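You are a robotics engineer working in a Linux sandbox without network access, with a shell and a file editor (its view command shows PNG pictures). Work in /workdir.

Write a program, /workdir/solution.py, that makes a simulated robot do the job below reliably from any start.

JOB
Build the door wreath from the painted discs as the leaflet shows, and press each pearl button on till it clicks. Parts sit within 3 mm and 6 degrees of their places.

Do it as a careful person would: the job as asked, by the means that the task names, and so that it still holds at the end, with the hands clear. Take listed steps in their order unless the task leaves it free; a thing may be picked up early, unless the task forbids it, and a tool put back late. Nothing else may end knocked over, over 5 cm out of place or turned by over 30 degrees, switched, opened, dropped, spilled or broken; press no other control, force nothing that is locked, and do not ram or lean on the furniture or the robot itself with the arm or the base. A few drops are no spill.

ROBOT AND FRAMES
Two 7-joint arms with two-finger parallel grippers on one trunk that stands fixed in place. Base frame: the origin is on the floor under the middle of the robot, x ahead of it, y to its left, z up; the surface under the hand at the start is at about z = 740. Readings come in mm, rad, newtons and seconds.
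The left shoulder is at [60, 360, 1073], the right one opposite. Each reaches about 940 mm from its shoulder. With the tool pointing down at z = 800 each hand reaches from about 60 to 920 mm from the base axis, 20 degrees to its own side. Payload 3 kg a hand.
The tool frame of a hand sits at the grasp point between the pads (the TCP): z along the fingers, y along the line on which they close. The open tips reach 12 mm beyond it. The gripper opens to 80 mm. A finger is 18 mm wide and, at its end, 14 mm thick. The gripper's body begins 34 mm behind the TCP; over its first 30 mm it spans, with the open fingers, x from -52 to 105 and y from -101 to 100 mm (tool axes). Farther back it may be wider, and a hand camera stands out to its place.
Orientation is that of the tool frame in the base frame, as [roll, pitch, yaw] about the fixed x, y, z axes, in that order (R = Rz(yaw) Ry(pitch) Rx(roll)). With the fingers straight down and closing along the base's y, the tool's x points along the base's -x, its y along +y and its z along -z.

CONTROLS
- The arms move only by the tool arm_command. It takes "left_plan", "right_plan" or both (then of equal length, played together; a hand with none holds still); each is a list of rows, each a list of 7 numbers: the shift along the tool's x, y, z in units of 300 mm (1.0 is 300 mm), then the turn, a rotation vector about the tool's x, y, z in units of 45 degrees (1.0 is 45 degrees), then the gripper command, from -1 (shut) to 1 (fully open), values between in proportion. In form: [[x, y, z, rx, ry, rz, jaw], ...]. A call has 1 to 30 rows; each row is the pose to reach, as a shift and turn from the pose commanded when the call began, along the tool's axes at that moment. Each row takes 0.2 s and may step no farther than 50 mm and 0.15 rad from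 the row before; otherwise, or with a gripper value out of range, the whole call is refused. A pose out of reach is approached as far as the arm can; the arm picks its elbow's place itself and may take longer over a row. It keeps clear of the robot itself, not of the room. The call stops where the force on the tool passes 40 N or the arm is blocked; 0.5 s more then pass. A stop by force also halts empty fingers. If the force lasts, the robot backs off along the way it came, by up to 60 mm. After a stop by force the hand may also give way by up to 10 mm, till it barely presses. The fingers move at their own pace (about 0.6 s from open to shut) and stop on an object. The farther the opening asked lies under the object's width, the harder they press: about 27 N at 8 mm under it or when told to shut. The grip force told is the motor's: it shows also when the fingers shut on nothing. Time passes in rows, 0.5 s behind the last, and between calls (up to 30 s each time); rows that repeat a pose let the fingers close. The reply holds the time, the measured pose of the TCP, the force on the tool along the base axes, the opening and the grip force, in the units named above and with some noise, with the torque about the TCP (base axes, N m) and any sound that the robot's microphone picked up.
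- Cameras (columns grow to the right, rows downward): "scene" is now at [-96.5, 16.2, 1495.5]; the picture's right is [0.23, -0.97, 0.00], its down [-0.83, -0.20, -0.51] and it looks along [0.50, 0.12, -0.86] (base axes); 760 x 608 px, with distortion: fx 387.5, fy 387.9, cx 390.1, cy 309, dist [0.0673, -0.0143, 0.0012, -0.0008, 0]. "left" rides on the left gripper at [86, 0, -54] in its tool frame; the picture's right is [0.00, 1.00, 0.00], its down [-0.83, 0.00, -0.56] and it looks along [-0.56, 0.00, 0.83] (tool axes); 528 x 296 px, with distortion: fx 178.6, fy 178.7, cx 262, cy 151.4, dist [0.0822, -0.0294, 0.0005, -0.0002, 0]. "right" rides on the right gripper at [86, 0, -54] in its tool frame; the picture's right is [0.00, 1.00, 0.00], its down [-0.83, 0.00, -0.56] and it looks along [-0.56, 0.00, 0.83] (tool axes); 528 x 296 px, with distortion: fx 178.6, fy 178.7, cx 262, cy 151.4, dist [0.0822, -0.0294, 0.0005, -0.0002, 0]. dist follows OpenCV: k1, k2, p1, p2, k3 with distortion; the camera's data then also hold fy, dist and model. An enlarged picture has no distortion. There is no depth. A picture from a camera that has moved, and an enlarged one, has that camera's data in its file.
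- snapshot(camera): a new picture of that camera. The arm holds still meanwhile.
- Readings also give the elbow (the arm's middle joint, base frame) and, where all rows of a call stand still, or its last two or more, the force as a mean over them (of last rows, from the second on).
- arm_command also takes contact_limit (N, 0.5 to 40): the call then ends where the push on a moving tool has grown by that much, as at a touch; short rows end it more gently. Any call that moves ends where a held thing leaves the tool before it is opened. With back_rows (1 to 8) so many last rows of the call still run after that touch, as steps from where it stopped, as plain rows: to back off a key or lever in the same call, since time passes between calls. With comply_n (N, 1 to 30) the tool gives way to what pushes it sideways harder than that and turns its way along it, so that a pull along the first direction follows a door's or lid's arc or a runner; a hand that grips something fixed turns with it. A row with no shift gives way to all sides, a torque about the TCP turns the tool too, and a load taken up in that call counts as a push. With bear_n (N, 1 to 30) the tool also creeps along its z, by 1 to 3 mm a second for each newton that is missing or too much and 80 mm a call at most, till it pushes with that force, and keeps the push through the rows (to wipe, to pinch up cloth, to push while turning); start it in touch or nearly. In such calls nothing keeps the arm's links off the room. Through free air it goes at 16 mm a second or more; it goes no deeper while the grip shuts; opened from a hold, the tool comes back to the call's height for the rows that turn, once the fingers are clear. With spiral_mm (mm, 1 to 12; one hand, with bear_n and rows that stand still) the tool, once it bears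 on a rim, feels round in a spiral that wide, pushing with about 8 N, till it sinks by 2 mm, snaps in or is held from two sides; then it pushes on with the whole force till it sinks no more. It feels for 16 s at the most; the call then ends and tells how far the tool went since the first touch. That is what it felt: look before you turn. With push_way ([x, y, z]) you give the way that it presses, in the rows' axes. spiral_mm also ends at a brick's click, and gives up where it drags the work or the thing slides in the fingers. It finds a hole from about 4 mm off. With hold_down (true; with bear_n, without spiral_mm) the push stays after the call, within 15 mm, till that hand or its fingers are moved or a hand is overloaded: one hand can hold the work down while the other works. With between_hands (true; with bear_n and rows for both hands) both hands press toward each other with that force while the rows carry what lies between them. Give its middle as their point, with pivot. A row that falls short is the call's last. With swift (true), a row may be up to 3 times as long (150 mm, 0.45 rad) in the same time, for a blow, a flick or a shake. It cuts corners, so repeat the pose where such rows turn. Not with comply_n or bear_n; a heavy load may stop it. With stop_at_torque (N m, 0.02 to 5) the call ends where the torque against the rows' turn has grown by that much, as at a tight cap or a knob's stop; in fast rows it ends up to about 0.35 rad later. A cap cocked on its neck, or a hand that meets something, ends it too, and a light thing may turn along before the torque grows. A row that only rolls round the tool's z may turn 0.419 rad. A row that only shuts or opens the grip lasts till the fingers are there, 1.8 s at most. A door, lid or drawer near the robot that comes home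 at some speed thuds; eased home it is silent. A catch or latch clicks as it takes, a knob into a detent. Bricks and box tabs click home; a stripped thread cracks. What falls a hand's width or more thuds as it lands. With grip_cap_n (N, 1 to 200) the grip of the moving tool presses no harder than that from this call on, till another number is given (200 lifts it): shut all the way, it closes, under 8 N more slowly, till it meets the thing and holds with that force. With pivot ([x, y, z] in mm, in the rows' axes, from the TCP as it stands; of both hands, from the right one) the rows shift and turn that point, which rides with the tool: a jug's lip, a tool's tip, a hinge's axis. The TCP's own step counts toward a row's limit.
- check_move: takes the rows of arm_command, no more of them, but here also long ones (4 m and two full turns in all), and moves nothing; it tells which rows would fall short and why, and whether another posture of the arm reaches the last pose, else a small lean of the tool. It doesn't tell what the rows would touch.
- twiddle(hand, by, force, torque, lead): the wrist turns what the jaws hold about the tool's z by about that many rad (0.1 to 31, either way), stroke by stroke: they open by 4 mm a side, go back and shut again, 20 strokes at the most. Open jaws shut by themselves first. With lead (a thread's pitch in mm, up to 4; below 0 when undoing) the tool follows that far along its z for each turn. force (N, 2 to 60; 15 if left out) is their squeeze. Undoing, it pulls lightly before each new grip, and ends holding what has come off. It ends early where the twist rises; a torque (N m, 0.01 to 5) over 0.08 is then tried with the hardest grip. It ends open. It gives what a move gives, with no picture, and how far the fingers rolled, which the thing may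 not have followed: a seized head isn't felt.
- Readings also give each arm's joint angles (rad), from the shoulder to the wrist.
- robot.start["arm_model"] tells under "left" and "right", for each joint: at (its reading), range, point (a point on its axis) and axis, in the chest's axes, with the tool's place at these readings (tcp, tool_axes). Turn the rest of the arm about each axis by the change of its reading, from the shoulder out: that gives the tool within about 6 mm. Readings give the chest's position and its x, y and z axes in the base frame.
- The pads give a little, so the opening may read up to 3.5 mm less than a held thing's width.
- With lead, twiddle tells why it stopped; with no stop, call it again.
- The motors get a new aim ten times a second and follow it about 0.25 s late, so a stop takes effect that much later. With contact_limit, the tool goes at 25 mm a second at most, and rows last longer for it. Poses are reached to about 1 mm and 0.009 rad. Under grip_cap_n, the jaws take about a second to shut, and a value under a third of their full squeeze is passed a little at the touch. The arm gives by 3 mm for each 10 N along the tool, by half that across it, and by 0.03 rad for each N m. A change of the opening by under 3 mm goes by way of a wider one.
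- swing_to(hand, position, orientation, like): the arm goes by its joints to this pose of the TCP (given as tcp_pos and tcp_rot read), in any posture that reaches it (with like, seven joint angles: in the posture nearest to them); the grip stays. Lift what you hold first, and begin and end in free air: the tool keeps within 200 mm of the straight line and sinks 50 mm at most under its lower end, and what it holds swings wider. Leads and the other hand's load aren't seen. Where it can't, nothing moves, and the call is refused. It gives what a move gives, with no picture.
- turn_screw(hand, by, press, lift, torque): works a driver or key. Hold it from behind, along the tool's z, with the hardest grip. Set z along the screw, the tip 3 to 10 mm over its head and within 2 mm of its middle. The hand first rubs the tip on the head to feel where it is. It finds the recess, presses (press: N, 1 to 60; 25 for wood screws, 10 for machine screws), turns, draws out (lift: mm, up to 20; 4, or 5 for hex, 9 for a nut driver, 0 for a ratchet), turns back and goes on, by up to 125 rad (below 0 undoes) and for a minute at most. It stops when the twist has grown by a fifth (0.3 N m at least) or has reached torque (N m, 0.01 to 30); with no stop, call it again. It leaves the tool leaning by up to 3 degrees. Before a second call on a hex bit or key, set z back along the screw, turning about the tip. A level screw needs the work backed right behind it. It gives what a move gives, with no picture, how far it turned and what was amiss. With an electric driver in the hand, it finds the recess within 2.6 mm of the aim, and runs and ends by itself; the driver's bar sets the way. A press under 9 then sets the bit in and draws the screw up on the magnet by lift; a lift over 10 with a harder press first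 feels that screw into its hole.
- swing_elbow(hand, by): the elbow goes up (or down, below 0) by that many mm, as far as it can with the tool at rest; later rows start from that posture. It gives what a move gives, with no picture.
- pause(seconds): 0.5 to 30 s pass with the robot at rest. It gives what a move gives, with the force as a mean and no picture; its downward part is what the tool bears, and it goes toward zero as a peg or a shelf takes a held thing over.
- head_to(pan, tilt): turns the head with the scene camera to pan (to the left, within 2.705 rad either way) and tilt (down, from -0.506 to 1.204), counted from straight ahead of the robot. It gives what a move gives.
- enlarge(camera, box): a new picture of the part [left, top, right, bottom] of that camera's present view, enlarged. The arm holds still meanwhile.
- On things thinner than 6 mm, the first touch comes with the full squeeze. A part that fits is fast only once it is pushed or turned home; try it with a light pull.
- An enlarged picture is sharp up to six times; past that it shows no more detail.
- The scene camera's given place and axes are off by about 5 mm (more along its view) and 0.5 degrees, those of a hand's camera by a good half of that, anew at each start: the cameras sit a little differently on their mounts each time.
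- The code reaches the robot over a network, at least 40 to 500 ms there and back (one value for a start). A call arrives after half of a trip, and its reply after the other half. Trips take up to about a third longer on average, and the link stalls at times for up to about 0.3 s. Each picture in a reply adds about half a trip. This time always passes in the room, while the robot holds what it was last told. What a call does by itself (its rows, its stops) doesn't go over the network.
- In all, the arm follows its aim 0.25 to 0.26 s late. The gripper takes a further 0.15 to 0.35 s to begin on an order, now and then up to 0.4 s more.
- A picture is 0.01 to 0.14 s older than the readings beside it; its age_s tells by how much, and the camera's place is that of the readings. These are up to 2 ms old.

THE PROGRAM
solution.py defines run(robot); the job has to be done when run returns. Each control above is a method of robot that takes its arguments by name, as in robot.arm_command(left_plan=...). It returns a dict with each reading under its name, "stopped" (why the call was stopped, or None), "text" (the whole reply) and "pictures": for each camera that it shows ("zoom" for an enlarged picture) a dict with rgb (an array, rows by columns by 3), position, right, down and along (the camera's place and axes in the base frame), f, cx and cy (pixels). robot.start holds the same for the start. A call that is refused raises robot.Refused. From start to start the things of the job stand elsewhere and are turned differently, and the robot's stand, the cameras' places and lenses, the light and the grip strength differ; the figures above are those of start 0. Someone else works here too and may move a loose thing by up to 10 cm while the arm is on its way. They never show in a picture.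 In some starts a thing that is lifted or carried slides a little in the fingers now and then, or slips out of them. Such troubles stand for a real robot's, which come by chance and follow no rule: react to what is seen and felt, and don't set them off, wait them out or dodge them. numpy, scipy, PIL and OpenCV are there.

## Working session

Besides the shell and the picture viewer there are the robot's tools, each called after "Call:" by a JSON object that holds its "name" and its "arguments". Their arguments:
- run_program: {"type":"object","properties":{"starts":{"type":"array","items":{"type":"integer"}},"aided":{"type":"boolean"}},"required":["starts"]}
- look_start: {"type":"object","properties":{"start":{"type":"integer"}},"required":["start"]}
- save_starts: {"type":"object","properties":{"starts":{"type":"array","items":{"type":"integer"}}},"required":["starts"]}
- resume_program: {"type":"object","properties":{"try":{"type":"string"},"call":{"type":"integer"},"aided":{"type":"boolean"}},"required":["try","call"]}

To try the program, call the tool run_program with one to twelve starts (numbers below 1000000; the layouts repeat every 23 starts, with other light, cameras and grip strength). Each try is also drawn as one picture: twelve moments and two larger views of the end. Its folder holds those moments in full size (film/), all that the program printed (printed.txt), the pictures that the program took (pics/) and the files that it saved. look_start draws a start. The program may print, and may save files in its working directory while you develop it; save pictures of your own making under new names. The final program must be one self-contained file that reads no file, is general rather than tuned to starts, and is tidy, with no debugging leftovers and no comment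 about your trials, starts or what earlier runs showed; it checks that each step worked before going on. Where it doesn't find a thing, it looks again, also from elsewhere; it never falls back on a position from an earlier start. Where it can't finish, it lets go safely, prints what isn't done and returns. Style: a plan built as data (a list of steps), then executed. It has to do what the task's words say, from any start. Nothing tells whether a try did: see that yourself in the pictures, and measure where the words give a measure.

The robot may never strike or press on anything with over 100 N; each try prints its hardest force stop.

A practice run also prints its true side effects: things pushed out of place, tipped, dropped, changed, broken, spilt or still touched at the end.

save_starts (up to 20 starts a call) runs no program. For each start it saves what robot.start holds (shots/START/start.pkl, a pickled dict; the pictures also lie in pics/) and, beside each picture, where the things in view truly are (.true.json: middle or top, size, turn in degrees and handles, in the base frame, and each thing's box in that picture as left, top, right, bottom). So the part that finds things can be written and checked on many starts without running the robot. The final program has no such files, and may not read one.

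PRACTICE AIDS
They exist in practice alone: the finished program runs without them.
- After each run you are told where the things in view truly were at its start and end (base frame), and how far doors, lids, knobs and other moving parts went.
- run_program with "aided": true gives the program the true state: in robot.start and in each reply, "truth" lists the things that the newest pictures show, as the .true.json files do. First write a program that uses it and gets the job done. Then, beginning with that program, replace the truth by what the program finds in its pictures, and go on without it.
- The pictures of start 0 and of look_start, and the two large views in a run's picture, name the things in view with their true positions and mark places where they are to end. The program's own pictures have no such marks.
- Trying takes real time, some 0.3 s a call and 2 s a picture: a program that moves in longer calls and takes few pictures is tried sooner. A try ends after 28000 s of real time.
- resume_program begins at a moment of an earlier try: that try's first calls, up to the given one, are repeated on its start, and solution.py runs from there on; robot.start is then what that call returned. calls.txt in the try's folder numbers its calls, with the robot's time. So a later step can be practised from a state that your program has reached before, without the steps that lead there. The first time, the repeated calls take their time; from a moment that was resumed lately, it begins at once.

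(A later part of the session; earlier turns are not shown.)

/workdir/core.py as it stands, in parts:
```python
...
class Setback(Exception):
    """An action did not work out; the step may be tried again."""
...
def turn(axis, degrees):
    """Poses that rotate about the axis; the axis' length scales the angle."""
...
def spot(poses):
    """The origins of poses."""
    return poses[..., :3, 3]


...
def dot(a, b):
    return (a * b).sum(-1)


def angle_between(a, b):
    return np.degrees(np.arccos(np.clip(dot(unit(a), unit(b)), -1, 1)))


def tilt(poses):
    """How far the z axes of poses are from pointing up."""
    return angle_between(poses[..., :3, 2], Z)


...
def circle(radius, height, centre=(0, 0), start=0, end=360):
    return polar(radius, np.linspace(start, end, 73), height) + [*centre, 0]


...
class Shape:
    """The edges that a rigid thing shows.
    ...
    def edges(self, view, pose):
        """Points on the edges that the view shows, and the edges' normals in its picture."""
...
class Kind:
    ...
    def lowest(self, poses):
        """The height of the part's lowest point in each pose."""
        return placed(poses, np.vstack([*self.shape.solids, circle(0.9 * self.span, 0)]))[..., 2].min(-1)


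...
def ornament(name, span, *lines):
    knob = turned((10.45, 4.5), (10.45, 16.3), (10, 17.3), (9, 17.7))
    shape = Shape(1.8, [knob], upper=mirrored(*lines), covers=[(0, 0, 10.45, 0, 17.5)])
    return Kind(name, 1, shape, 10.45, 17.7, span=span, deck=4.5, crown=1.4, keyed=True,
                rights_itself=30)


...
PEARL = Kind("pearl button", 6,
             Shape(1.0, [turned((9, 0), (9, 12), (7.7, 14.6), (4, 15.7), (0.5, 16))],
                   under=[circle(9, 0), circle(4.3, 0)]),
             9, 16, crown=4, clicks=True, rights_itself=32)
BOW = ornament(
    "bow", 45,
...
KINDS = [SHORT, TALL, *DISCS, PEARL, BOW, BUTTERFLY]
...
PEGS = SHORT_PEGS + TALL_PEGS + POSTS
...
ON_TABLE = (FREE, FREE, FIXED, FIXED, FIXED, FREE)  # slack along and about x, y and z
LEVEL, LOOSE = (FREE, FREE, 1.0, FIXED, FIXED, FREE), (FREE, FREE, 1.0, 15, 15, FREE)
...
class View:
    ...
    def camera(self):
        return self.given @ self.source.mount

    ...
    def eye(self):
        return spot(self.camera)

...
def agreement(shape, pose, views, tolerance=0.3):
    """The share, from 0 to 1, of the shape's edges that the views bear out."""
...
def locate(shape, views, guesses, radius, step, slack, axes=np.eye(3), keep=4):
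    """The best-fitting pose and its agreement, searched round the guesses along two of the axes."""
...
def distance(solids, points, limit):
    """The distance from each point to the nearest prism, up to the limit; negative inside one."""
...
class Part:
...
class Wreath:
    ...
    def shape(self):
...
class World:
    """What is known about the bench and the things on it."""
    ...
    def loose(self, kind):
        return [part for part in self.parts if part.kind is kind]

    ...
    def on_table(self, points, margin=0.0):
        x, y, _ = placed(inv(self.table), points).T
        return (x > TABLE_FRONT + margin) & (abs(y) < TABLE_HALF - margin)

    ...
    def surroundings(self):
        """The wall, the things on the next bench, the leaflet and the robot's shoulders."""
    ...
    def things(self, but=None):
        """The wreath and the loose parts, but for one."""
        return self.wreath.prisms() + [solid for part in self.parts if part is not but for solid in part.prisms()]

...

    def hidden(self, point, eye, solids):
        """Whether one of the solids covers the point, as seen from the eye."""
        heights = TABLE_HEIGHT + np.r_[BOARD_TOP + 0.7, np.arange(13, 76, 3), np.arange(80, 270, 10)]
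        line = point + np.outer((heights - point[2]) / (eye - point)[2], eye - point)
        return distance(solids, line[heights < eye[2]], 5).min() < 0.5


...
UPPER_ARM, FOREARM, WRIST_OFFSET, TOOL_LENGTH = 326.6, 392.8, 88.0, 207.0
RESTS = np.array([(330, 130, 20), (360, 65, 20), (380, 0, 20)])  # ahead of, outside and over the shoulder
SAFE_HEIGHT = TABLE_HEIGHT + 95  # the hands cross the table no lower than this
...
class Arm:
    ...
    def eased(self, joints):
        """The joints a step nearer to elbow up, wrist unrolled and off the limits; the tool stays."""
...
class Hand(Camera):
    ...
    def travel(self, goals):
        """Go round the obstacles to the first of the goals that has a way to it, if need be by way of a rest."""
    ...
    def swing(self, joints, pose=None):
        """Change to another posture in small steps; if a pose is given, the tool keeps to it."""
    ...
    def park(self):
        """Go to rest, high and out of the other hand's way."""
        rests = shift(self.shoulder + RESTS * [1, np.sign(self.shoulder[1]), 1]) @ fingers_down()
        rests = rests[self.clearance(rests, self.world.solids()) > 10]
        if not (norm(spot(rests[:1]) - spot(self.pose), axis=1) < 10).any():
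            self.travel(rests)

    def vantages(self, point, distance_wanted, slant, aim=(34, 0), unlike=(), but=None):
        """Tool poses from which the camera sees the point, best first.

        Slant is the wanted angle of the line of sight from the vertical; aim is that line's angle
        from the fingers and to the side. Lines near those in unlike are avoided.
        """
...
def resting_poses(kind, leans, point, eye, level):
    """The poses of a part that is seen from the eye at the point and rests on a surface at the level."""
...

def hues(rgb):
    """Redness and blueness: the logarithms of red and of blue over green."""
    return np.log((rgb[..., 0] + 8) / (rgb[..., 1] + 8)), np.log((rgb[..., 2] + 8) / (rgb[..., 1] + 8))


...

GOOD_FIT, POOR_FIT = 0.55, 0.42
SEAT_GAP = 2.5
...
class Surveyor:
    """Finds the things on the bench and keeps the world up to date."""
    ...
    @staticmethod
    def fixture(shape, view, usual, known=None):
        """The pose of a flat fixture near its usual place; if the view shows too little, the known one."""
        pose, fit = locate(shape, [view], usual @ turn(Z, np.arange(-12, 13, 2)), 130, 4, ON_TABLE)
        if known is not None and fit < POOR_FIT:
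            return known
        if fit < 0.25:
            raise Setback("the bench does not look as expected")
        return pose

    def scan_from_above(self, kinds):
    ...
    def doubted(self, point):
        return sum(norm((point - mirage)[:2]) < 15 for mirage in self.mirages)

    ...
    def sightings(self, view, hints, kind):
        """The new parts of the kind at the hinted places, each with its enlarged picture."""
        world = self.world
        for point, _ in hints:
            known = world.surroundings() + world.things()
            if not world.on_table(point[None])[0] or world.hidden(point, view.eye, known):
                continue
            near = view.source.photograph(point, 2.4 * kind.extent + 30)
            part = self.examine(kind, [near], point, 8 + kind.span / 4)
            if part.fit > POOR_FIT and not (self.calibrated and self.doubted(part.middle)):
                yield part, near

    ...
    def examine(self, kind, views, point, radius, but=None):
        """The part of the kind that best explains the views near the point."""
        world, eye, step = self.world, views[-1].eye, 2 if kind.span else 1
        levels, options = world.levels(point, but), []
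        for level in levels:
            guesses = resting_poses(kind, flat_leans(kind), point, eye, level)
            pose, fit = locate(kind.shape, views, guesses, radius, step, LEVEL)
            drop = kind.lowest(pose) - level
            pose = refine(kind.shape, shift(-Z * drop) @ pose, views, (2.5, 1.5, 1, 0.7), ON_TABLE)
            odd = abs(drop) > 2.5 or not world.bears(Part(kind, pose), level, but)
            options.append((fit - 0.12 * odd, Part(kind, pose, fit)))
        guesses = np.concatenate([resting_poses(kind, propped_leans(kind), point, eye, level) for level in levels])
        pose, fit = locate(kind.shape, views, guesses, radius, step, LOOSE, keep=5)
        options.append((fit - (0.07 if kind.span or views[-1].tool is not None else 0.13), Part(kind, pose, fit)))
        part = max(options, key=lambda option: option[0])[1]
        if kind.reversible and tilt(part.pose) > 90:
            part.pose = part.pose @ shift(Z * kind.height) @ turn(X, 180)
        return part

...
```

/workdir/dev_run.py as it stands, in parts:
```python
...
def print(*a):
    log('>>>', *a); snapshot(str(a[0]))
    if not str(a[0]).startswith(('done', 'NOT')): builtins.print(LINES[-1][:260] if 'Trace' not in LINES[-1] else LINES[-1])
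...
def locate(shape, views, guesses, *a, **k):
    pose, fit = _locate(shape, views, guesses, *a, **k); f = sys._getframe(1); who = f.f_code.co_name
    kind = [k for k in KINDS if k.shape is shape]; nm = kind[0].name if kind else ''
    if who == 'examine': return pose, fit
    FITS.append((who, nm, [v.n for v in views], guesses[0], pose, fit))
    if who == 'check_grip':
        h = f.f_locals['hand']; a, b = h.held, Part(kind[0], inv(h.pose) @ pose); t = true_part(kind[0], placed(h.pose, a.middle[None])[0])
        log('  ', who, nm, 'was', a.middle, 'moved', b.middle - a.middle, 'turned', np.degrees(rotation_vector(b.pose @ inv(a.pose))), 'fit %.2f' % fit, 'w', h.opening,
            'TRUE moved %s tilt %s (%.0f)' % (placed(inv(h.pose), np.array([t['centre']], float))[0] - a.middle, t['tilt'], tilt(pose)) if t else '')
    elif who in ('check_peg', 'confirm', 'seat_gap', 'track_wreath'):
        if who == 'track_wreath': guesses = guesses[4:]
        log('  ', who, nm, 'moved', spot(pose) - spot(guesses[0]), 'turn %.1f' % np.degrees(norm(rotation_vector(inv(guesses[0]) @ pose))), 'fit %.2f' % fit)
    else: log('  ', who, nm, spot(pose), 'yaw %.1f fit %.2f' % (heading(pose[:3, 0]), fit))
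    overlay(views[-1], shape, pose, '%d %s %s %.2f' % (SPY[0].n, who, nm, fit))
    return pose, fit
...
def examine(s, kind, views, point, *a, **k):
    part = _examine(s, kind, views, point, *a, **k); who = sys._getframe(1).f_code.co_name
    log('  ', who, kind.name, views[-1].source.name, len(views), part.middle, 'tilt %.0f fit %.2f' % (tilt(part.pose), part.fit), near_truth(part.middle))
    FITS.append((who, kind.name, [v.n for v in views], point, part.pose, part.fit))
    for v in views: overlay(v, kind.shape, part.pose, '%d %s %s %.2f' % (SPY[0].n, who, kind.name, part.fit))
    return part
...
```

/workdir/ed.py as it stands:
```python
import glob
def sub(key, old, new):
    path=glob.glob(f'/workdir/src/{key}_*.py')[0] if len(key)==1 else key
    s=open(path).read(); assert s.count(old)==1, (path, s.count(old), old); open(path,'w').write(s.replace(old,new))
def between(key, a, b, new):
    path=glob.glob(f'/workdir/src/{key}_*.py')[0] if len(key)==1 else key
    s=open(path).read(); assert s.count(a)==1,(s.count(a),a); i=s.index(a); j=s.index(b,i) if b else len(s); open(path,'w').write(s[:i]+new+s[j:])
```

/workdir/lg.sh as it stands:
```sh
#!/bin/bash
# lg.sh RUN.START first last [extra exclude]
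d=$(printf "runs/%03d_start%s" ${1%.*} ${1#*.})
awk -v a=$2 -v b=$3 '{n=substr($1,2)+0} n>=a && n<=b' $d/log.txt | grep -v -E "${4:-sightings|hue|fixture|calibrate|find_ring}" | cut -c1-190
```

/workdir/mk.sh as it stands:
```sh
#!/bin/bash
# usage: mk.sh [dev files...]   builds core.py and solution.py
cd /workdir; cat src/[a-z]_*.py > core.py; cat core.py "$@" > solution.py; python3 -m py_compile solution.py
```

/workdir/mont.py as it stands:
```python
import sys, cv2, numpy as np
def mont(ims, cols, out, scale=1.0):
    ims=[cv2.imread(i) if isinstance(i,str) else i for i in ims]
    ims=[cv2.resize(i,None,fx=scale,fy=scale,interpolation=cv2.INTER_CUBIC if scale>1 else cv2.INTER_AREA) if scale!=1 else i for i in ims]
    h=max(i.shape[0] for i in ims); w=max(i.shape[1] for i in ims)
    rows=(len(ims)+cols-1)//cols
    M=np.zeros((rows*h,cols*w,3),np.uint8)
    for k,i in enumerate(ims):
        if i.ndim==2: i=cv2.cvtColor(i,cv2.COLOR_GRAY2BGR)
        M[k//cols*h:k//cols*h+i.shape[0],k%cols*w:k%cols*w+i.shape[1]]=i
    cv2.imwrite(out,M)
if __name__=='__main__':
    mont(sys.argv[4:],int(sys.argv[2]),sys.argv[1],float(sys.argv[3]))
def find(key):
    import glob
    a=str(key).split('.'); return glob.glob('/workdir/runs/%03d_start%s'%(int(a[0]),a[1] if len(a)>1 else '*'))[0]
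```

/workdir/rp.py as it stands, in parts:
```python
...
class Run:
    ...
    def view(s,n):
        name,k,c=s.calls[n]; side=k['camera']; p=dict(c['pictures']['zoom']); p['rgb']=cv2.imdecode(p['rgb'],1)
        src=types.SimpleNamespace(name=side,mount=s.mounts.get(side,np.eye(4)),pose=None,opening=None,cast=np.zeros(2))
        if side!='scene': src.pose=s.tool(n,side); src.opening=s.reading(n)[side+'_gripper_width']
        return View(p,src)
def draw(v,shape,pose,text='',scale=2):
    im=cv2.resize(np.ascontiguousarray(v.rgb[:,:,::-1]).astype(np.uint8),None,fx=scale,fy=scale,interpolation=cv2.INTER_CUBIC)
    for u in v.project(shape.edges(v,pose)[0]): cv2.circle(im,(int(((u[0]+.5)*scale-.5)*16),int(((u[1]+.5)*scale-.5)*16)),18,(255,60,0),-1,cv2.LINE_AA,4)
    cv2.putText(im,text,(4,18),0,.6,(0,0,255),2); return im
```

```bash
cd /workdir; python3 - <<'E'
from ed import *
sub('e','[(330, 130, 20), (360, 65, 20), (380, 0, 20)]','[(360, 120, 20), (370, 60, 20), (380, 0, 20)]')
sub('e','''        """Go to rest, high and out of the other hand's way."""''','''        """Go to rest, high and with the elbow up: out of the way of the other hand and the scene camera."""''')
sub('e','''            self.travel(rests)
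''','''            self.travel(rests)
            plain = self.joints
            for _ in range(8):
                plain = self.arm.eased(plain)
            if norm(plain - self.joints) > 0.15:
                self.swing(plain, self.aim)
''')
sub('g','''    def fixture(shape, view, usual, known=None):
        """The pose of a flat fixture near its usual place; if the view shows too little, the known one."""
        pose, fit = locate(shape, [view], usual @ turn(Z, np.arange(-12, 13, 2)), 130, 4, ON_TABLE)
        if known is not None and fit < POOR_FIT:
            return known
        if fit < 0.25:
            raise Setback("the bench does not look as expected")
        return pose
''','''    def fixture(shape, view, usual, known=None):
        """The pose of a fixture near its usual place; where the view shows too little of it, the known one."""
        pose, fit = locate(shape, [view], usual @ turn(Z, np.arange(-12, 13, 2)), 130, 4, ON_TABLE)
        if fit < 0.33 and known is None:
            raise Setback("the table does not look as expected")
        return known if fit < 0.33 else pose
''')
E
./mk.sh; ./lg.sh 12.7 560 900 'sightings|hue|fixture|find_ring|touch|check_|track|confirm' | tail -60
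```

```text
[566 887s]    survey missing [] (14.1 cpu)
[566 887s]    choose pearl button at [552.5  47.1 758.2] tilt 90: right direct False cost 57.4 width 18 play 5.5 tool [552.5  44.4 767.1  49.7  28.   -0.5] (0.9 cpu)
[568 911s]    measure pearl button right 1 [565.6  33.5 764. ] tilt 147 fit 0.24 true?
[573 920s]    measure pearl button right 1 [556.1  43.4 759.3] tilt 118 fit 0.36 true?
[573 920s] >>> picture 6, pearl button at -30 degrees from the hanger: the pearl button is not where it was seen
[573 920s] survey 
[606 952s]    survey missing [] (13.8 cpu)
[606 952s]    choose pearl button at [316.4  85.6 748. ] tilt 180: left direct False cost 79.8 width 18 play 5.5 tool [318.1  81.4 756.6 -20.3  32.3  13.4] (4.0 cpu)
[611 966s]    measure pearl button left 1 [316.9  85.9 748. ] tilt 180 fit 0.88 true?
[613 971s]    measure pearl button left 2 [316.8  85.9 748. ] tilt 180 fit 0.77 true?
[613 971s]    choose pearl button at [316.8  85.9 748. ] tilt 180: left direct False cost 79.4 width 18 play 5.5 tool [316.8  81.3 756.6 -42.7  35.   -0. ] (2.1 cpu)
[620 985s]    pick width 17.5 held [-1.1 -0.   9.6] lean 145 (0.1 cpu)
[620 985s] put_down left
[624 996s]    put_down [398.1  -2.8 759.8] tool [ 403.5    0.7  802.1 -104.   -16.1   28.5] (0.2 cpu)
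[624 996s]    choose pearl button at [398.1  -2.8 759.8] tilt 112: left direct False cost 71.5 width 18 play 5.5 tool [ 399.7   -1.9  768.6 -103.5    0.     0. ] (1.4 cpu)
[626 1000s]    measure pearl button left 1 [400.9  -2.1 761.1] tilt 61 fit 0.86 true?
[628 1005s]    measure pearl button left 2 [400.2  -2.4 759.8] tilt 63 fit 0.76 true?
[628 1005s]    choose pearl button at [400.2  -2.4 759.8] tilt 63: left direct True cost 12.8 width 18 play 5.5 tool [401.9  -1.4 766.   76.2 -13.8  24.3] (0.3 cpu)
[635 1019s]    pick width 17.6 held [-1.1  0.   6. ] lean 35 (0.1 cpu)
[638 1024s] slide_on left [521.9 222.  807.7 -87.8 -34.3   8.9]
[646 1034s] slide_on left [521.9 222.7 807.7 -87.9 -34.3   8.9]
[654 1042s] slide_on left [521.5 219.7 807.7 -87.5 -34.3   8.9]
[659 1050s] put_down left
[663 1060s]    put_down [415.6  12.3 757.2] tool [ 417.1   12.7  799.3 -119.7   -5.1   17.4] (0.4 cpu)
[663 1060s]    choose pearl button at [415.6  12.3 757.2] tilt 0: left direct True cost 1.6 width 18 play 5.5 tool [ 415.6   12.3  763.2 -120.6    0.    -0. ] (1.8 cpu)
[665 1064s]    measure pearl button left 1 [415.6  11.2 757.3] tilt 180 fit 0.86 true?
[667 1069s]    measure pearl button left 2 [416.3  11.5 757.3] tilt 180 fit 0.72 true?
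[667 1069s]    choose pearl button at [416.3  11.5 757.3] tilt 180: left direct False cost 77.2 width 18 play 5.5 tool [420.   14.3 765.8 -98.7 -21.3  27.8] (1.7 cpu)
[674 1084s]    pick width 17.0 held [ 0.9  0.  10.2] lean 145 (0.1 cpu)
[674 1084s] put_down left
[678 1095s]    put_down [398.1 -17.5 758.1] tool [394.4 -24.8 798.6 -70.8  44.5 -25.4] (0.3 cpu)
[678 1095s]    choose pearl button at [398.1 -17.5 758.1] tilt 94: left direct False cost 55.3 width 18 play 5.5 tool [400.7 -12.9 766.2 -72.2 -18.2  10.4] (1.1 cpu)
[680 1099s]    measure pearl button left 1 [396.6 -19.8 758.3] tilt 90 fit 0.87 true?
[682 1104s]    measure pearl button left 2 [396.9 -19.1 758.3] tilt 90 fit 0.67 true?
[682 1104s]    choose pearl button at [396.9 -19.1 758.3] tilt 90: left direct False cost 52.6 width 18 play 5.5 tool [400.3 -13.9 765.2 -75.3 -23.5  15.2] (0.5 cpu)
[689 1118s]    pick width 17.0 held [-2.1  0.   9.2] lean 62 (0.1 cpu)
[689 1118s] put_down left
[693 1129s]    put_down [396.9 -19.6 757.2] tool [394.6 -22.2 801.2 -71.1  44.1 -25.4] (0.3 cpu)
[693 1129s]    choose pearl button at [396.9 -19.6 757.2] tilt 0: left direct True cost 2.1 width 18 play 5.5 tool [396.9 -19.6 763.2 -71.6   0.   -0. ] (2.3 cpu)
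[695 1134s]    measure pearl button left 1 [396.3 -22.9 757.3] tilt 0 fit 0.84 true?
[697 1139s]    measure pearl button left 2 [396.8 -21.8 757.3] tilt 0 fit 0.66 true?
[697 1139s]    choose pearl button at [396.8 -21.8 757.3] tilt 0: left direct True cost 1.5 width 18 play 5.5 tool [396.8 -21.8 763.3  26.1   0.   -0. ] (1.1 cpu)
[704 1151s]    pick width 16.9 held [-0.1 -0.   6.4] lean 0 (0.1 cpu)
[707 1154s] slide_on left [520.5 217.7 810.3  69.   -0.    0.2]
[712 1163s] HEARD heard: snap
[718 1173s] >>> NOT DONE: picture 6, pearl button at -30 degrees from the hanger
[718 1173s] >>> NOT DONE: picture 7, butterfly at -60 degrees from the hanger
[718 1173s] >>> NOT DONE: picture 7, bow at 180 degrees from the hanger
```

```bash
cd /workdir; cat > /tmp/p.py <<'E'
import sys; sys.path.insert(0,'/workdir')
from rp import *
ims=[]
for st in range(8):
    R=Run('12.%d'%st)
    for who,nm,ns,point,pose,fit in R.fits:
        if who!='measure' or nm!='pearl button' or fit<0.45: continue
        views=[R.view(n) for n in ns]; mid=Part(PEARL,pose).middle; level=PEARL.lowest(pose)
        res=[]
        for leans in ([(0,0)],[(180,0)],[(90,b) for b in range(0,360,12)],list(product((20,40,65),range(0,360,30))),list(product((115,140),range(0,360,30)))):
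            g=resting_poses(PEARL,leans,mid,views[-1].eye,level)
            p,f=locate(PEARL.shape,views,g,3,1,LOOSE if leans[0][0] not in (0,90,180) else LEVEL)
            N=sum(len(PEARL.shape.edges(v,p)[0]) for v in views)/len(views)
            res.append('%3.0f %.2f %3.0f %4.1f'%(tilt(p),f,N,(f-.4)*N))
        print(st,ns,'was %3.0f %.2f |'%(tilt(pose),fit),' | '.join(res))
        if st==7 and ns[-1] in (626,628,665): ims.append(draw(views[-1],PEARL.shape,pose))
mont(ims,3,'v/a.png',0.5)
E
python3 /tmp/p.py
```

```text
0 [475] was   0 0.87 |   0 0.87  83 39.1 | 180 0.60 167 32.6 |  90 0.55  82 12.5 |   6 0.87  84 39.1 |  95 0.57  82 13.7
0 [475, 477] was   0 0.79 |   0 0.80  84 33.1 | 180 0.64 167 40.2 |  90 0.53  78 10.4 |   1 0.80  84 33.5 | 152 0.49 164 14.1
0 [479] was   0 0.85 |   0 0.85  83 37.4 | 180 0.59 168 31.2 |  90 0.54  82 11.8 |   6 0.86  84 38.9 | 151 0.54 163 22.5
0 [519] was   0 0.85 |   0 0.85  83 37.3 | 180 0.59 167 32.5 |  90 0.53  82 10.5 |   9 0.85  84 38.1 |  98 0.54  82 11.3
0 [519, 521] was   0 0.82 |   0 0.82  83 34.9 | 180 0.66 168 44.4 |  90 0.52  78  9.3 |   1 0.83  83 35.4 | 143 0.49 164 14.9
0 [559] was   0 0.87 |   0 0.87  83 38.8 | 180 0.59 168 31.8 |  90 0.59  82 15.5 |   7 0.84  84 37.2 | 141 0.59 163 31.5
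0 [613] was   0 0.85 |   0 0.85  83 37.1 | 180 0.60 167 33.7 |  90 0.57  82 14.1 |   6 0.87  84 39.3 | 141 0.58 163 30.1
0 [613, 615] was   0 0.81 |   0 0.81  83 33.8 | 180 0.67 168 44.4 |  90 0.53  78 10.2 |   1 0.82  83 34.8 | 151 0.49 164 14.5
0 [636] was   0 0.81 |   0 0.81  83 34.4 | 180 0.57 167 28.4 |  90 0.55  76 11.4 |   7 0.84  84 36.9 | 140 0.60 163 32.4
0 [636, 641] was   0 0.76 |   0 0.76  84 30.4 | 180 0.61 167 34.4 |  90 0.52  79  9.7 |   1 0.76  84 30.3 | 142 0.50 164 15.9
0 [664] was   0 0.87 |   0 0.87  85 39.8 | 180 0.60 163 33.3 |  90 0.53  74  9.6 |   6 0.86  80 36.9 | 151 0.60 163 32.0
0 [689] was   0 0.80 |   0 0.79  83 32.1 | 180 0.58 168 29.9 |  90 0.51  82  9.0 |   7 0.82  84 34.9 | 142 0.57 163 27.4
0 [709] was   0 0.75 |   0 0.75  83 28.7 | 180 0.54 168 23.5 |  90 0.49  82  7.8 |   7 0.78  84 31.8 | 143 0.57 163 27.5
1 [423] was   0 0.85 |   0 0.85  84 37.8 | 180 0.61 168 34.6 |  90 0.54  82 11.6 |   6 0.85  84 37.8 | 142 0.58 163 28.7
1 [456] was   0 0.76 |   0 0.76  83 29.6 | 180 0.57 168 27.8 |  90 0.55  82 12.3 |   8 0.79  84 32.4 | 131 0.58 163 29.6
1 [493] was   0 0.81 |   0 0.81  84 34.7 | 180 0.55 168 25.8 |  90 0.52  74  8.6 |   8 0.82  84 35.5 | 153 0.51 163 18.7
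1 [493, 495] was   0 0.82 |   0 0.82  84 35.4 | 180 0.65 168 41.7 |  90 0.47  78  5.3 |   0 0.82  84 35.2 | 120 0.47 164 11.4
1 [515] was   0 0.85 |   0 0.85  83 37.5 | 180 0.59 167 31.8 |  90 0.55  82 12.6 |   6 0.86  84 38.6 | 141 0.56 163 25.5
1 [536] was   0 0.87 |   0 0.87  83 39.3 | 180 0.63 168 38.3 |  90 0.56  82 13.3 |   6 0.88  84 40.2 | 143 0.58 163 28.9
1 [558] was   0 0.83 |   0 0.82  84 35.6 | 180 0.62 168 36.7 |  90 0.52  76  8.8 |   5 0.83  84 35.8 | 115 0.60  80 15.6
1 [579] was  90 0.83 |   0 0.49  83  7.4 | 180 0.36 167 -6.2 |  90 0.83 165 70.9 |  57 0.68  84 23.2 | 110 0.53  81 10.6
1 [579, 581] was  90 0.76 |   0 0.49  84  7.1 | 180 0.35 168 -7.6 |  90 0.76 166 59.3 |  30 0.53  82 10.7 | 137 0.48 164 13.2
1 [597] was   0 0.81 |   0 0.81  83 34.3 | 180 0.55 168 25.8 |  90 0.50  82  8.6 |   6 0.84  84 36.6 | 141 0.57 163 27.5
2 [536] was   0 0.86 |   0 0.86  83 37.9 | 180 0.60 168 34.3 |  90 0.54  76 10.5 |   6 0.86  84 39.1 | 141 0.60 163 32.0
2 [556] was   0 0.63 |   0 0.64  82 19.6 | 180 0.47 166 11.2 |  90 0.60  83 16.4 |  20 0.64  83 20.1 |  94 0.58  83 15.2
2 [578] was   0 0.83 |   0 0.82  83 34.5 | 180 0.57 168 28.3 |  90 0.53  74  9.6 |   6 0.83  84 35.9 |  95 0.51  82  8.8
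2 [599] was   0 0.79 |   0 0.79  84 33.0 | 180 0.55 168 25.8 |  90 0.49  82  7.3 |   8 0.82  84 35.5 | 142 0.59 163 30.3
2 [599, 601] was   0 0.77 |   0 0.77  84 30.9 | 180 0.63 168 38.6 |  90 0.51  80  8.6 |   1 0.78  84 31.5 | 141 0.47 164 11.8
2 [622] was   0 0.85 |   0 0.85  83 37.2 | 180 0.60 167 33.6 |  90 0.55  82 12.7 |   5 0.86  84 38.3 | 140 0.56 163 25.4
2 [639] was   0 0.81 |   0 0.81  83 33.9 | 180 0.57 167 29.2 |  90 0.54  82 11.2 |   7 0.82  84 35.7 | 140 0.56 163 26.8
2 [660] was   0 0.75 |   0 0.74  82 27.5 | 180 0.49 166 15.6 |  90 0.61  83 17.6 |  14 0.73  83 27.4 | 100 0.64  83 20.0
2 [660, 662] was   0 0.62 |   0 0.62  82 18.0 | 180 0.41 166  2.0 |  90 0.45  82  3.8 |   1 0.61  82 17.4 | 112 0.38 164 -3.7
2 [668] was   0 0.68 |   0 0.68  82 22.6 | 180 0.49 166 15.4 |  90 0.65  83 20.9 |   8 0.69  83 23.9 | 100 0.67  83 22.4
3 [393] was   0 0.83 |   0 0.83  83 35.8 | 180 0.59 168 32.0 |  90 0.53  82 10.4 |   7 0.83  84 36.5 | 141 0.55 163 24.7
3 [417] was   0 0.74 |   0 0.74  84 29.0 | 180 0.57 168 29.0 |  90 0.50  82  8.6 |   8 0.76  84 30.0 | 143 0.58 163 30.1
3 [440] was   0 0.85 |   0 0.85  84 37.7 | 180 0.60 168 33.7 |  90 0.54  82 11.6 |   5 0.86  84 38.4 | 142 0.58 163 29.3
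3 [464] was   0 0.87 |   0 0.87  83 39.1 | 180 0.62 167 36.3 |  90 0.57  82 14.3 |   5 0.87  84 39.7 |  78 0.64  83 19.9
3 [464, 466] was   0 0.83 |   0 0.83  83 36.1 | 180 0.65 167 41.5 |  90 0.53  79 10.6 |   1 0.84  84 36.5 | 141 0.45 164  8.7
3 [468] was   0 0.84 |   0 0.85  84 37.5 | 180 0.58 168 30.2 |  90 0.52  82 10.1 |   6 0.85  84 37.5 | 141 0.56 163 25.4
3 [505] was   0 0.82 |   0 0.83  83 35.3 | 180 0.59 168 31.9 |  90 0.55  82 12.2 |   5 0.84  84 36.9 | 141 0.57 163 28.5
3 [525] was   0 0.82 |   0 0.82  83 35.0 | 180 0.58 167 30.0 |  90 0.54  79 11.3 |   7 0.84  84 36.9 | 141 0.57 163 28.1
3 [525, 527] was   0 0.69 |   0 0.69  84 24.6 | 180 0.53 168 22.6 |  90 0.47  81  5.4 |   1 0.68  83 23.3 | 143 0.43 164  4.4
5 [404] was  46 0.48 |   0 0.29  83 -9.4 | 180 0.24 167 -27.5 |  90 0.27  82 -10.3 |  50 0.40  80 -0.1 | 108 0.39  74 -0.5
5 [499] was   0 0.85 |   0 0.85  85 37.9 | 180 0.56 163 25.8 |  90 0.47  82  5.6 |   5 0.86  80 36.7 | 152 0.58 163 29.2
5 [519] was   0 0.83 |   0 0.83  83 35.8 | 180 0.60 167 33.1 |  90 0.55  82 12.0 |   7 0.84  84 36.9 | 140 0.55 163 24.2
5 [545] was   0 0.84 |   0 0.84  84 36.9 | 180 0.61 168 36.1 |  90 0.54  82 11.6 |   6 0.85  84 37.7 | 143 0.57 163 28.2
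5 [545, 547] was   0 0.77 |   0 0.78  84 31.6 | 180 0.63 168 39.1 |  90 0.51  80  9.1 |   1 0.78  84 31.3 | 144 0.46 165 10.4
5 [567] was   0 0.82 |   0 0.82  84 35.4 | 180 0.60 168 33.0 |  90 0.54  82 11.3 |   5 0.84  84 37.3 | 141 0.57 163 27.2
5 [588] was  90 0.81 |   0 0.49  84  7.2 | 180 0.40 167 -0.7 |  90 0.81 165 68.4 |  61 0.69  83 23.9 | 109 0.53  81 10.3
5 [588, 590] was  90 0.84 |   0 0.38  84 -1.4 | 180 0.33 167 -12.3 |  90 0.84 124 54.0 |  59 0.63  84 19.6 | 111 0.55 124 18.1
5 [603] was   0 0.80 |   0 0.80  84 33.6 | 180 0.60 167 32.7 |  90 0.51  82  8.8 |   6 0.82  84 35.5 | 142 0.57 163 27.4
5 [633] was  90 0.74 |   0 0.49  84  7.5 | 180 0.48 167 13.7 |  90 0.74 166 55.7 |  24 0.66  83 21.7 | 141 0.60 163 32.4
5 [633, 635] was  90 0.75 |   0 0.43  84  2.7 | 180 0.38 168 -4.0 |  90 0.75 124 43.4 |  63 0.57  84 14.3 | 114 0.56 120 19.7
5 [648] was  90 0.86 |   0 0.50  83  8.1 | 180 0.52 167 19.3 |  90 0.86  82 37.9 |  22 0.74  82 28.0 |  91 0.86  82 37.7
5 [648, 650] was  90 0.75 |   0 0.45  84  4.2 | 180 0.41 167  1.7 |  90 0.75  80 28.1 |  19 0.55  82 12.1 |  92 0.72  82 25.9
5 [663] was   0 0.81 |   0 0.80  84 34.0 | 180 0.55 168 25.1 |  90 0.48  76  6.4 |   6 0.81  84 34.7 | 142 0.53 163 21.8
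6 [429] was   0 0.84 |   0 0.84  83 36.5 | 180 0.60 167 33.7 |  90 0.52  82 10.0 |   7 0.85  84 38.0 | 140 0.56 163 26.6
6 [449] was   0 0.80 |   0 0.80  83 33.6 | 180 0.59 167 32.0 |  90 0.50  82  8.5 |   8 0.84  84 36.7 | 163 0.57 163 27.2
6 [470] was   0 0.81 |   0 0.81  83 34.0 | 180 0.56 168 26.2 |  90 0.53  82 10.5 |   6 0.83  84 36.4 | 142 0.56 163 26.4
6 [490] was   0 0.83 |   0 0.83  85 36.4 | 180 0.58 163 28.5 |  90 0.50  72  7.5 |   6 0.84  80 35.4 | 152 0.57 163 28.4
6 [510] was   0 0.82 |   0 0.82  83 34.7 | 180 0.58 167 29.5 |  90 0.52  82  9.4 |   7 0.83  84 36.5 | 140 0.57 163 28.2
6 [530] was   0 0.83 |   0 0.83  84 36.0 | 180 0.59 168 32.6 |  90 0.51  82  8.9 |   5 0.85  84 37.6 | 143 0.57 163 28.4
6 [530, 532] was   0 0.45 |   0 0.45  84  4.4 | 180 0.34 168 -10.8 |  90 0.32  79 -6.2 |   7 0.46  84  5.4 | 143 0.35 164 -8.8
6 [586] was   0 0.82 |   0 0.82  83 35.1 | 180 0.56 168 26.1 |  90 0.51  82  9.0 |   6 0.83  84 36.3 | 141 0.56 163 26.4
7 [394] was   0 0.84 |   0 0.84  83 36.5 | 180 0.60 168 33.4 |  90 0.53  82 10.9 |   5 0.85  84 37.9 | 141 0.57 163 27.1
7 [427] was  22 0.62 |   0 0.53  83 10.8 | 180 0.41 166  1.8 |  90 0.54  83 11.9 |  20 0.61  83 17.8 | 123 0.50 163 15.9
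7 [427, 429] was   0 0.47 |   0 0.47  82  5.4 | 180 0.37 166 -5.1 |  90 0.39  84 -0.6 |   6 0.44  82  3.1 | 116 0.35 126 -5.9
7 [429, 431] was   0 0.64 |   0 0.63  81 18.8 | 180 0.50 164 16.5 |  90 0.43  82  2.5 |   7 0.62  81 17.5 | 147 0.47 125  8.3
7 [452] was   0 0.83 |   0 0.83  83 36.0 | 180 0.58 167 29.5 |  90 0.54  82 11.4 |   7 0.84  84 36.7 | 140 0.52 163 19.0
7 [473] was   0 0.76 |   0 0.77  84 31.3 | 180 0.56 168 27.3 |  90 0.45  82  4.4 |   7 0.80  84 33.9 | 142 0.54 163 22.7
7 [473, 475] was   0 0.63 |   0 0.63  82 19.4 | 180 0.49 167 14.4 |  90 0.43  83  2.2 |   3 0.66  83 21.3 | 157 0.42 164  3.8
7 [477] was   0 0.80 |   0 0.80  83 33.1 | 180 0.56 168 26.6 |  90 0.49  74  6.6 |   7 0.81  84 34.0 |  95 0.48  82  6.2
7 [521] was   6 0.84 |   0 0.72  80 25.7 | 180 0.51 163 17.7 |  90 0.51  75  8.6 |  21 0.68  80 22.8 | 159 0.60 163 32.7
7 [521, 523] was   0 0.59 |   0 0.59  81 15.6 | 180 0.47 164 11.0 |  90 0.44  76  2.9 |   4 0.60  81 16.4 | 118 0.45 124  6.6
7 [611] was 180 0.88 |   0 0.63  83 19.2 | 180 0.88 167 80.3 |  90 0.63  82 19.1 |   4 0.80  84 33.9 |  87 0.68  82 22.7
7 [611, 613] was 180 0.77 |   0 0.55  83 12.1 | 180 0.77 167 62.3 |  90 0.53  78  9.9 |   1 0.72  83 26.6 | 140 0.49 164 14.1
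7 [626] was  61 0.86 |   0 0.61  84 17.8 | 180 0.48 168 13.0 |  90 0.62  82 17.7 |  61 0.86  84 38.9 | 117 0.85 163 72.9
7 [626, 628] was  63 0.76 |   0 0.50  84  8.4 | 180 0.44 168  6.4 |  90 0.53  84 11.0 |  64 0.76  83 30.1 | 119 0.68 164 45.3
7 [665] was 180 0.86 |   0 0.67  83 22.1 | 180 0.86 168 76.7 |  90 0.61  82 17.2 |   4 0.80  84 33.4 | 140 0.64 163 38.4
7 [665, 667] was 180 0.72 |   0 0.53  83 10.8 | 180 0.72 168 53.4 |  90 0.51  80  8.6 |   0 0.71  83 25.7 | 141 0.48 164 13.8
7 [680] was  90 0.87 |   0 0.54  83 11.5 | 180 0.55 167 25.5 |  90 0.87  82 38.4 |  21 0.74  82 28.1 |  91 0.86  82 37.9
7 [680, 682] was  90 0.67 |   0 0.45  84  3.9 | 180 0.43 168  5.3 |  90 0.67  82 22.2 |  69 0.62  84 18.1 |  94 0.60  82 16.6
7 [695] was   0 0.84 |   0 0.84  84 36.5 | 180 0.62 167 36.3 |  90 0.51  75  7.9 |   6 0.85  84 37.4 | 141 0.55 163 24.9
7 [695, 697] was   0 0.66 |   0 0.66  84 22.1 | 180 0.56 168 27.6 |  90 0.49  78  6.7 |   5 0.65  84 20.9 | 140 0.43 164  4.3
```

View /workdir/v/a.png

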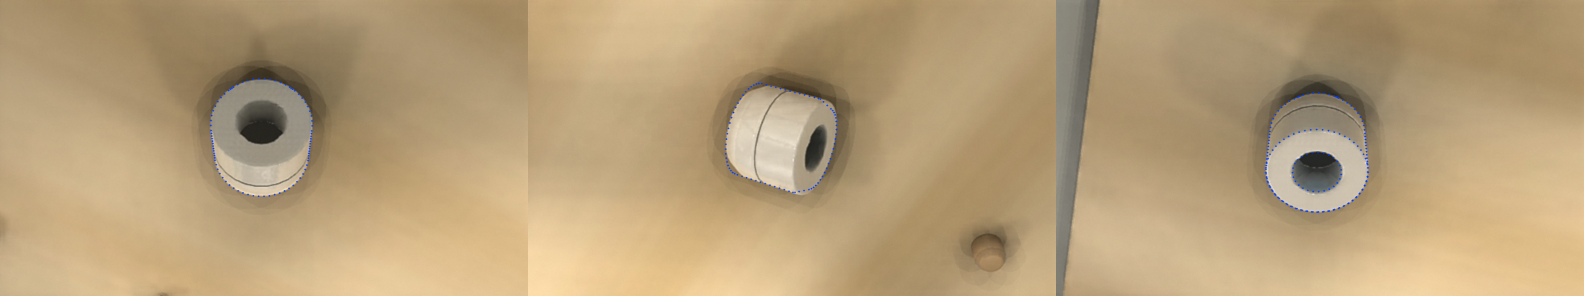

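```bash
cd /workdir; python3 - <<'E'
from ed import *
sub('b','''BOW = ornament(''','''PEARL_HOLE = Shape(0.7, under=[circle(4.3, 0)])
BOW = ornament(''')
sub('f','''def hues(rgb):''','''def locate_part(kind, views, guesses, radius, slack):
    """The best pose of a part and its fit. A pearl's ends look much alike, so its hole counts extra."""
    step, options = 2 if kind.span else 1, []
    hole_shows = (dot(guesses[:, :3, 2], views[-1].eye - spot(guesses)) < 0) & (kind is PEARL)
    for group in filter(len, (guesses[hole_shows], guesses[~hole_shows])):
        pose, fit = locate(kind.shape, views, group, radius, step, slack, keep=5)
        hole = max(agreement(PEARL_HOLE, pose, [view]) for view in views) if kind is PEARL else 0
        options.append((pose, fit + 0.6 * max(hole - 0.5, 0)))
    return max(options, key=lambda option: option[1])


def hues(rgb):''')
sub('g','''        world, eye, step = self.world, views[-1].eye, 2 if kind.span else 1
''','''        world, eye = self.world, views[-1].eye
''')
sub('g','locate(kind.shape, views, guesses, radius, step, LEVEL)','locate_part(kind, views, guesses, radius, LEVEL)')
sub('g','locate(kind.shape, views, guesses, radius, step, LOOSE, keep=5)','locate_part(kind, views, guesses, radius, LOOSE)')
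sub('g','''            if part.fit > POOR_FIT and not (self.calibrated and self.doubted(part.middle)):
''','''            known = any(norm((part.middle - other.middle)[:2]) < 14 for other in world.loose(kind))
            if part.fit > FAIR_FIT and not known and not (self.calibrated and self.doubted(part.middle)):
''')
sub('g','''            known = world.surroundings() + world.things()
            if not world.on_table(point[None])[0] or world.hidden(point, view.eye, known):
''','''            if not world.on_table(point[None])[0] or world.hidden(point, view.eye):
''')
sub('d','''    def hidden(self, point, eye, solids):
        """Whether one of the solids covers the point, as seen from the eye."""''','''    def hidden(self, point, eye):
        """Whether something known covers the point, as seen from the eye."""''')
sub('d','distance(solids, line[heights < eye[2]], 5)','distance(self.surroundings() + self.things(), line[heights < eye[2]], 5)')
sub('g','GOOD_FIT, POOR_FIT = 0.55, 0.42','GOOD_FIT, FAIR_FIT, POOR_FIT = 0.55, 0.47, 0.42')
sub('dev_run.py',"if who == 'examine': return pose, fit","if who == 'locate_part': return pose, fit")
E
./mk.sh; cat > /tmp/p2.py <<'E'
import sys; sys.path.insert(0,'/workdir')
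from rp import *
import types
def world_of(R,n):
    w=[w for w in R.worlds if w['n']<=n]; w=w[-1] if w else R.worlds[0]; W=World(); K={k.name:k for k in KINDS}
    W.table,W.leaflet,W.boards,W.doubt=w['table'],w['leaflet'],w['boards'],w['doubt']; W.wreath.pose=w['ring']
    for p,s in zip(PEGS,w['stacks']): W.wreath.stacks[p]=[K[x] for x in s]
    W.parts=[Part(K[a],b,c) for a,b,c in w['parts']]; return W
if __name__=='__main__':
  for st in range(8):
    R=Run('12.%d'%st)
    for who,nm,ns,point,pose,fit in R.fits:
        if nm!='pearl button' or who not in('measure','sightings') or ns[0]<80: continue
        views=[R.view(n) for n in ns]; S=types.SimpleNamespace(world=world_of(R,ns[0]))
        p=Surveyor.examine(S,PEARL,views,point,14 if who=='measure' else 8)
        hole=max(agreement(PEARL_HOLE,p.pose,[v]) for v in views)
        if angle_between(p.pose[:3,2],pose[:3,2])>8 or abs(p.fit-fit)>0.03: print(st,who,ns,'was %3.0f %.2f now %3.0f %.2f hole %.2f'%(tilt(pose),fit,tilt(p.pose),p.fit,hole),p.middle)
E
time python3 /tmp/p2.py
```

```text
0 sightings [409] was  17 0.72 now  30 0.73 hole 0.00 [301.03 -57.05 760.75]
0 sightings [415] was  90 0.25 now 110 0.38 hole 0.00 [ 502.72 -245.68  749.55]
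0 sightings [419] was  90 0.17 now  90 0.20 hole 0.00 [ 548.59 -178.77  758.23]
0 sightings [459] was  90 0.29 now  90 0.29 hole 0.18 [410.21 333.18 791.97]
0 sightings [469] was  90 0.19 now  90 0.19 hole 0.00 [ 552.13 -174.77  758.25]
0 sightings [584] was  62 0.35 now  90 0.23 hole 0.24 [285.04 -51.08 758.25]
0 sightings [604] was  90 0.37 now  90 0.41 hole 0.00 [552.31  -1.75 758.26]
1 sightings [80] was  90 0.27 now  90 0.29 hole 0.00 [391.96 479.53 759.42]
1 sightings [93] was  90 0.32 now 143 0.46 hole 0.00 [ 751.18 -344.61  759.57]
1 sightings [333] was  90 0.32 now 143 0.46 hole 0.00 [ 751.24 -344.49  759.58]
1 sightings [334] was  90 0.31 now  90 0.32 hole 0.00 [509.85 -62.62 759.35]
1 measure [579] was  90 0.83 now  90 0.95 hole 0.69 [542.88 636.76 748.97]
1 measure [579, 581] was  90 0.76 now  90 0.88 hole 0.69 [542.92 636.65 749.  ]
2 sightings [457] was 139 0.34 now  90 0.24 hole 0.19 [598.26 380.14 758.19]
3 sightings [83] was  90 0.32 now  90 0.37 hole 0.00 [ 787.95 -323.    757.62]
4 sightings [94] was  44 0.42 now 135 0.43 hole 0.00 [ 720.32 -232.54  758.31]
4 sightings [138] was  34 0.80 now   0 0.64 hole 0.00 [401.91  79.94 757.22]
4 sightings [146] was   0 0.27 now  90 0.34 hole 0.00 [ 739.44 -213.3   757.53]
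4 sightings [147] was  90 0.30 now  90 0.33 hole 0.00 [ 714.55 -223.38  757.51]
5 measure [588] was  90 0.81 now  90 0.94 hole 0.71 [764.47 576.3  748.98]
5 measure [588, 590] was  90 0.84 now  90 0.97 hole 0.71 [764.48 576.33 748.98]
5 measure [633] was  90 0.74 now  90 0.81 hole 0.63 [682.74  72.42 748.98]
5 measure [633, 635] was  90 0.75 now  90 0.83 hole 0.60 [682.77  72.39 749.  ]
6 sightings [309] was 141 0.27 now  42 0.27 hole 0.00 [597.67 435.16 765.72]
6 sightings [310] was  90 0.25 now  90 0.25 hole 0.00 [471.8  578.19 758.19]
6 measure [536] was  90 0.25 now  68 0.34 hole 0.00 [524.07 586.4  751.63]
6 sightings [544] was 113 0.42 now  90 0.31 hole 0.00 [568.75 314.87 749.  ]
6 sightings [547] was 113 0.39 now  90 0.26 hole 0.00 [ 532.35 -292.41  758.21]
6 sightings [554] was  60 0.33 now  60 0.36 hole 0.00 [340.71 -64.   760.48]
6 sightings [576] was  90 0.32 now  90 0.36 hole 0.00 [608.29 -52.1  758.2 ]
7 measure [500] was  90 0.11 now  90 0.11 hole 0.08 [500.46 645.76 758.19]
7 sightings [555] was   0 0.33 now  90 0.37 hole 0.00 [788.08 839.29 748.98]
7 sightings [565] was  90 0.39 now  90 0.44 hole 0.00 [327.82  46.68 758.22]
7 measure [568] was 147 0.24 now  69 0.32 hole 0.00 [560.79  50.12 751.75]
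7 sightings [588] was  63 0.35 now  90 0.23 hole 0.39 [289.51  22.9  758.26]
7 sightings [590] was  90 0.24 now  90 0.24 hole 0.00 [ 557.85 -130.62  758.25]
7 sightings [598] was  90 0.09 now  90 0.12 hole 0.00 [537.1  594.78 758.13]
7 sightings [606] was 180 0.74 now 180 0.87 hole 0.73 [316.38  85.65 748.  ]
7 measure [611] was 180 0.88 now 180 1.02 hole 0.73 [316.88  85.9  748.  ]
7 measure [611, 613] was 180 0.77 now 180 0.89 hole 0.73 [316.84  85.88 748.  ]
7 measure [626] was  61 0.86 now 117 0.96 hole 0.69 [397.89  -3.77 759.18]
7 measure [626, 628] was  63 0.76 now 118 0.81 hole 0.72 [398.42  -3.31 759.83]
7 measure [665] was 180 0.86 now 180 0.99 hole 0.72 [415.56  11.23 757.27]
7 measure [665, 667] was 180 0.72 now 180 0.82 hole 0.74 [416.33  11.47 757.27]
real	3m27.527s
user	3m27.235s
sys	0m1.284s
```

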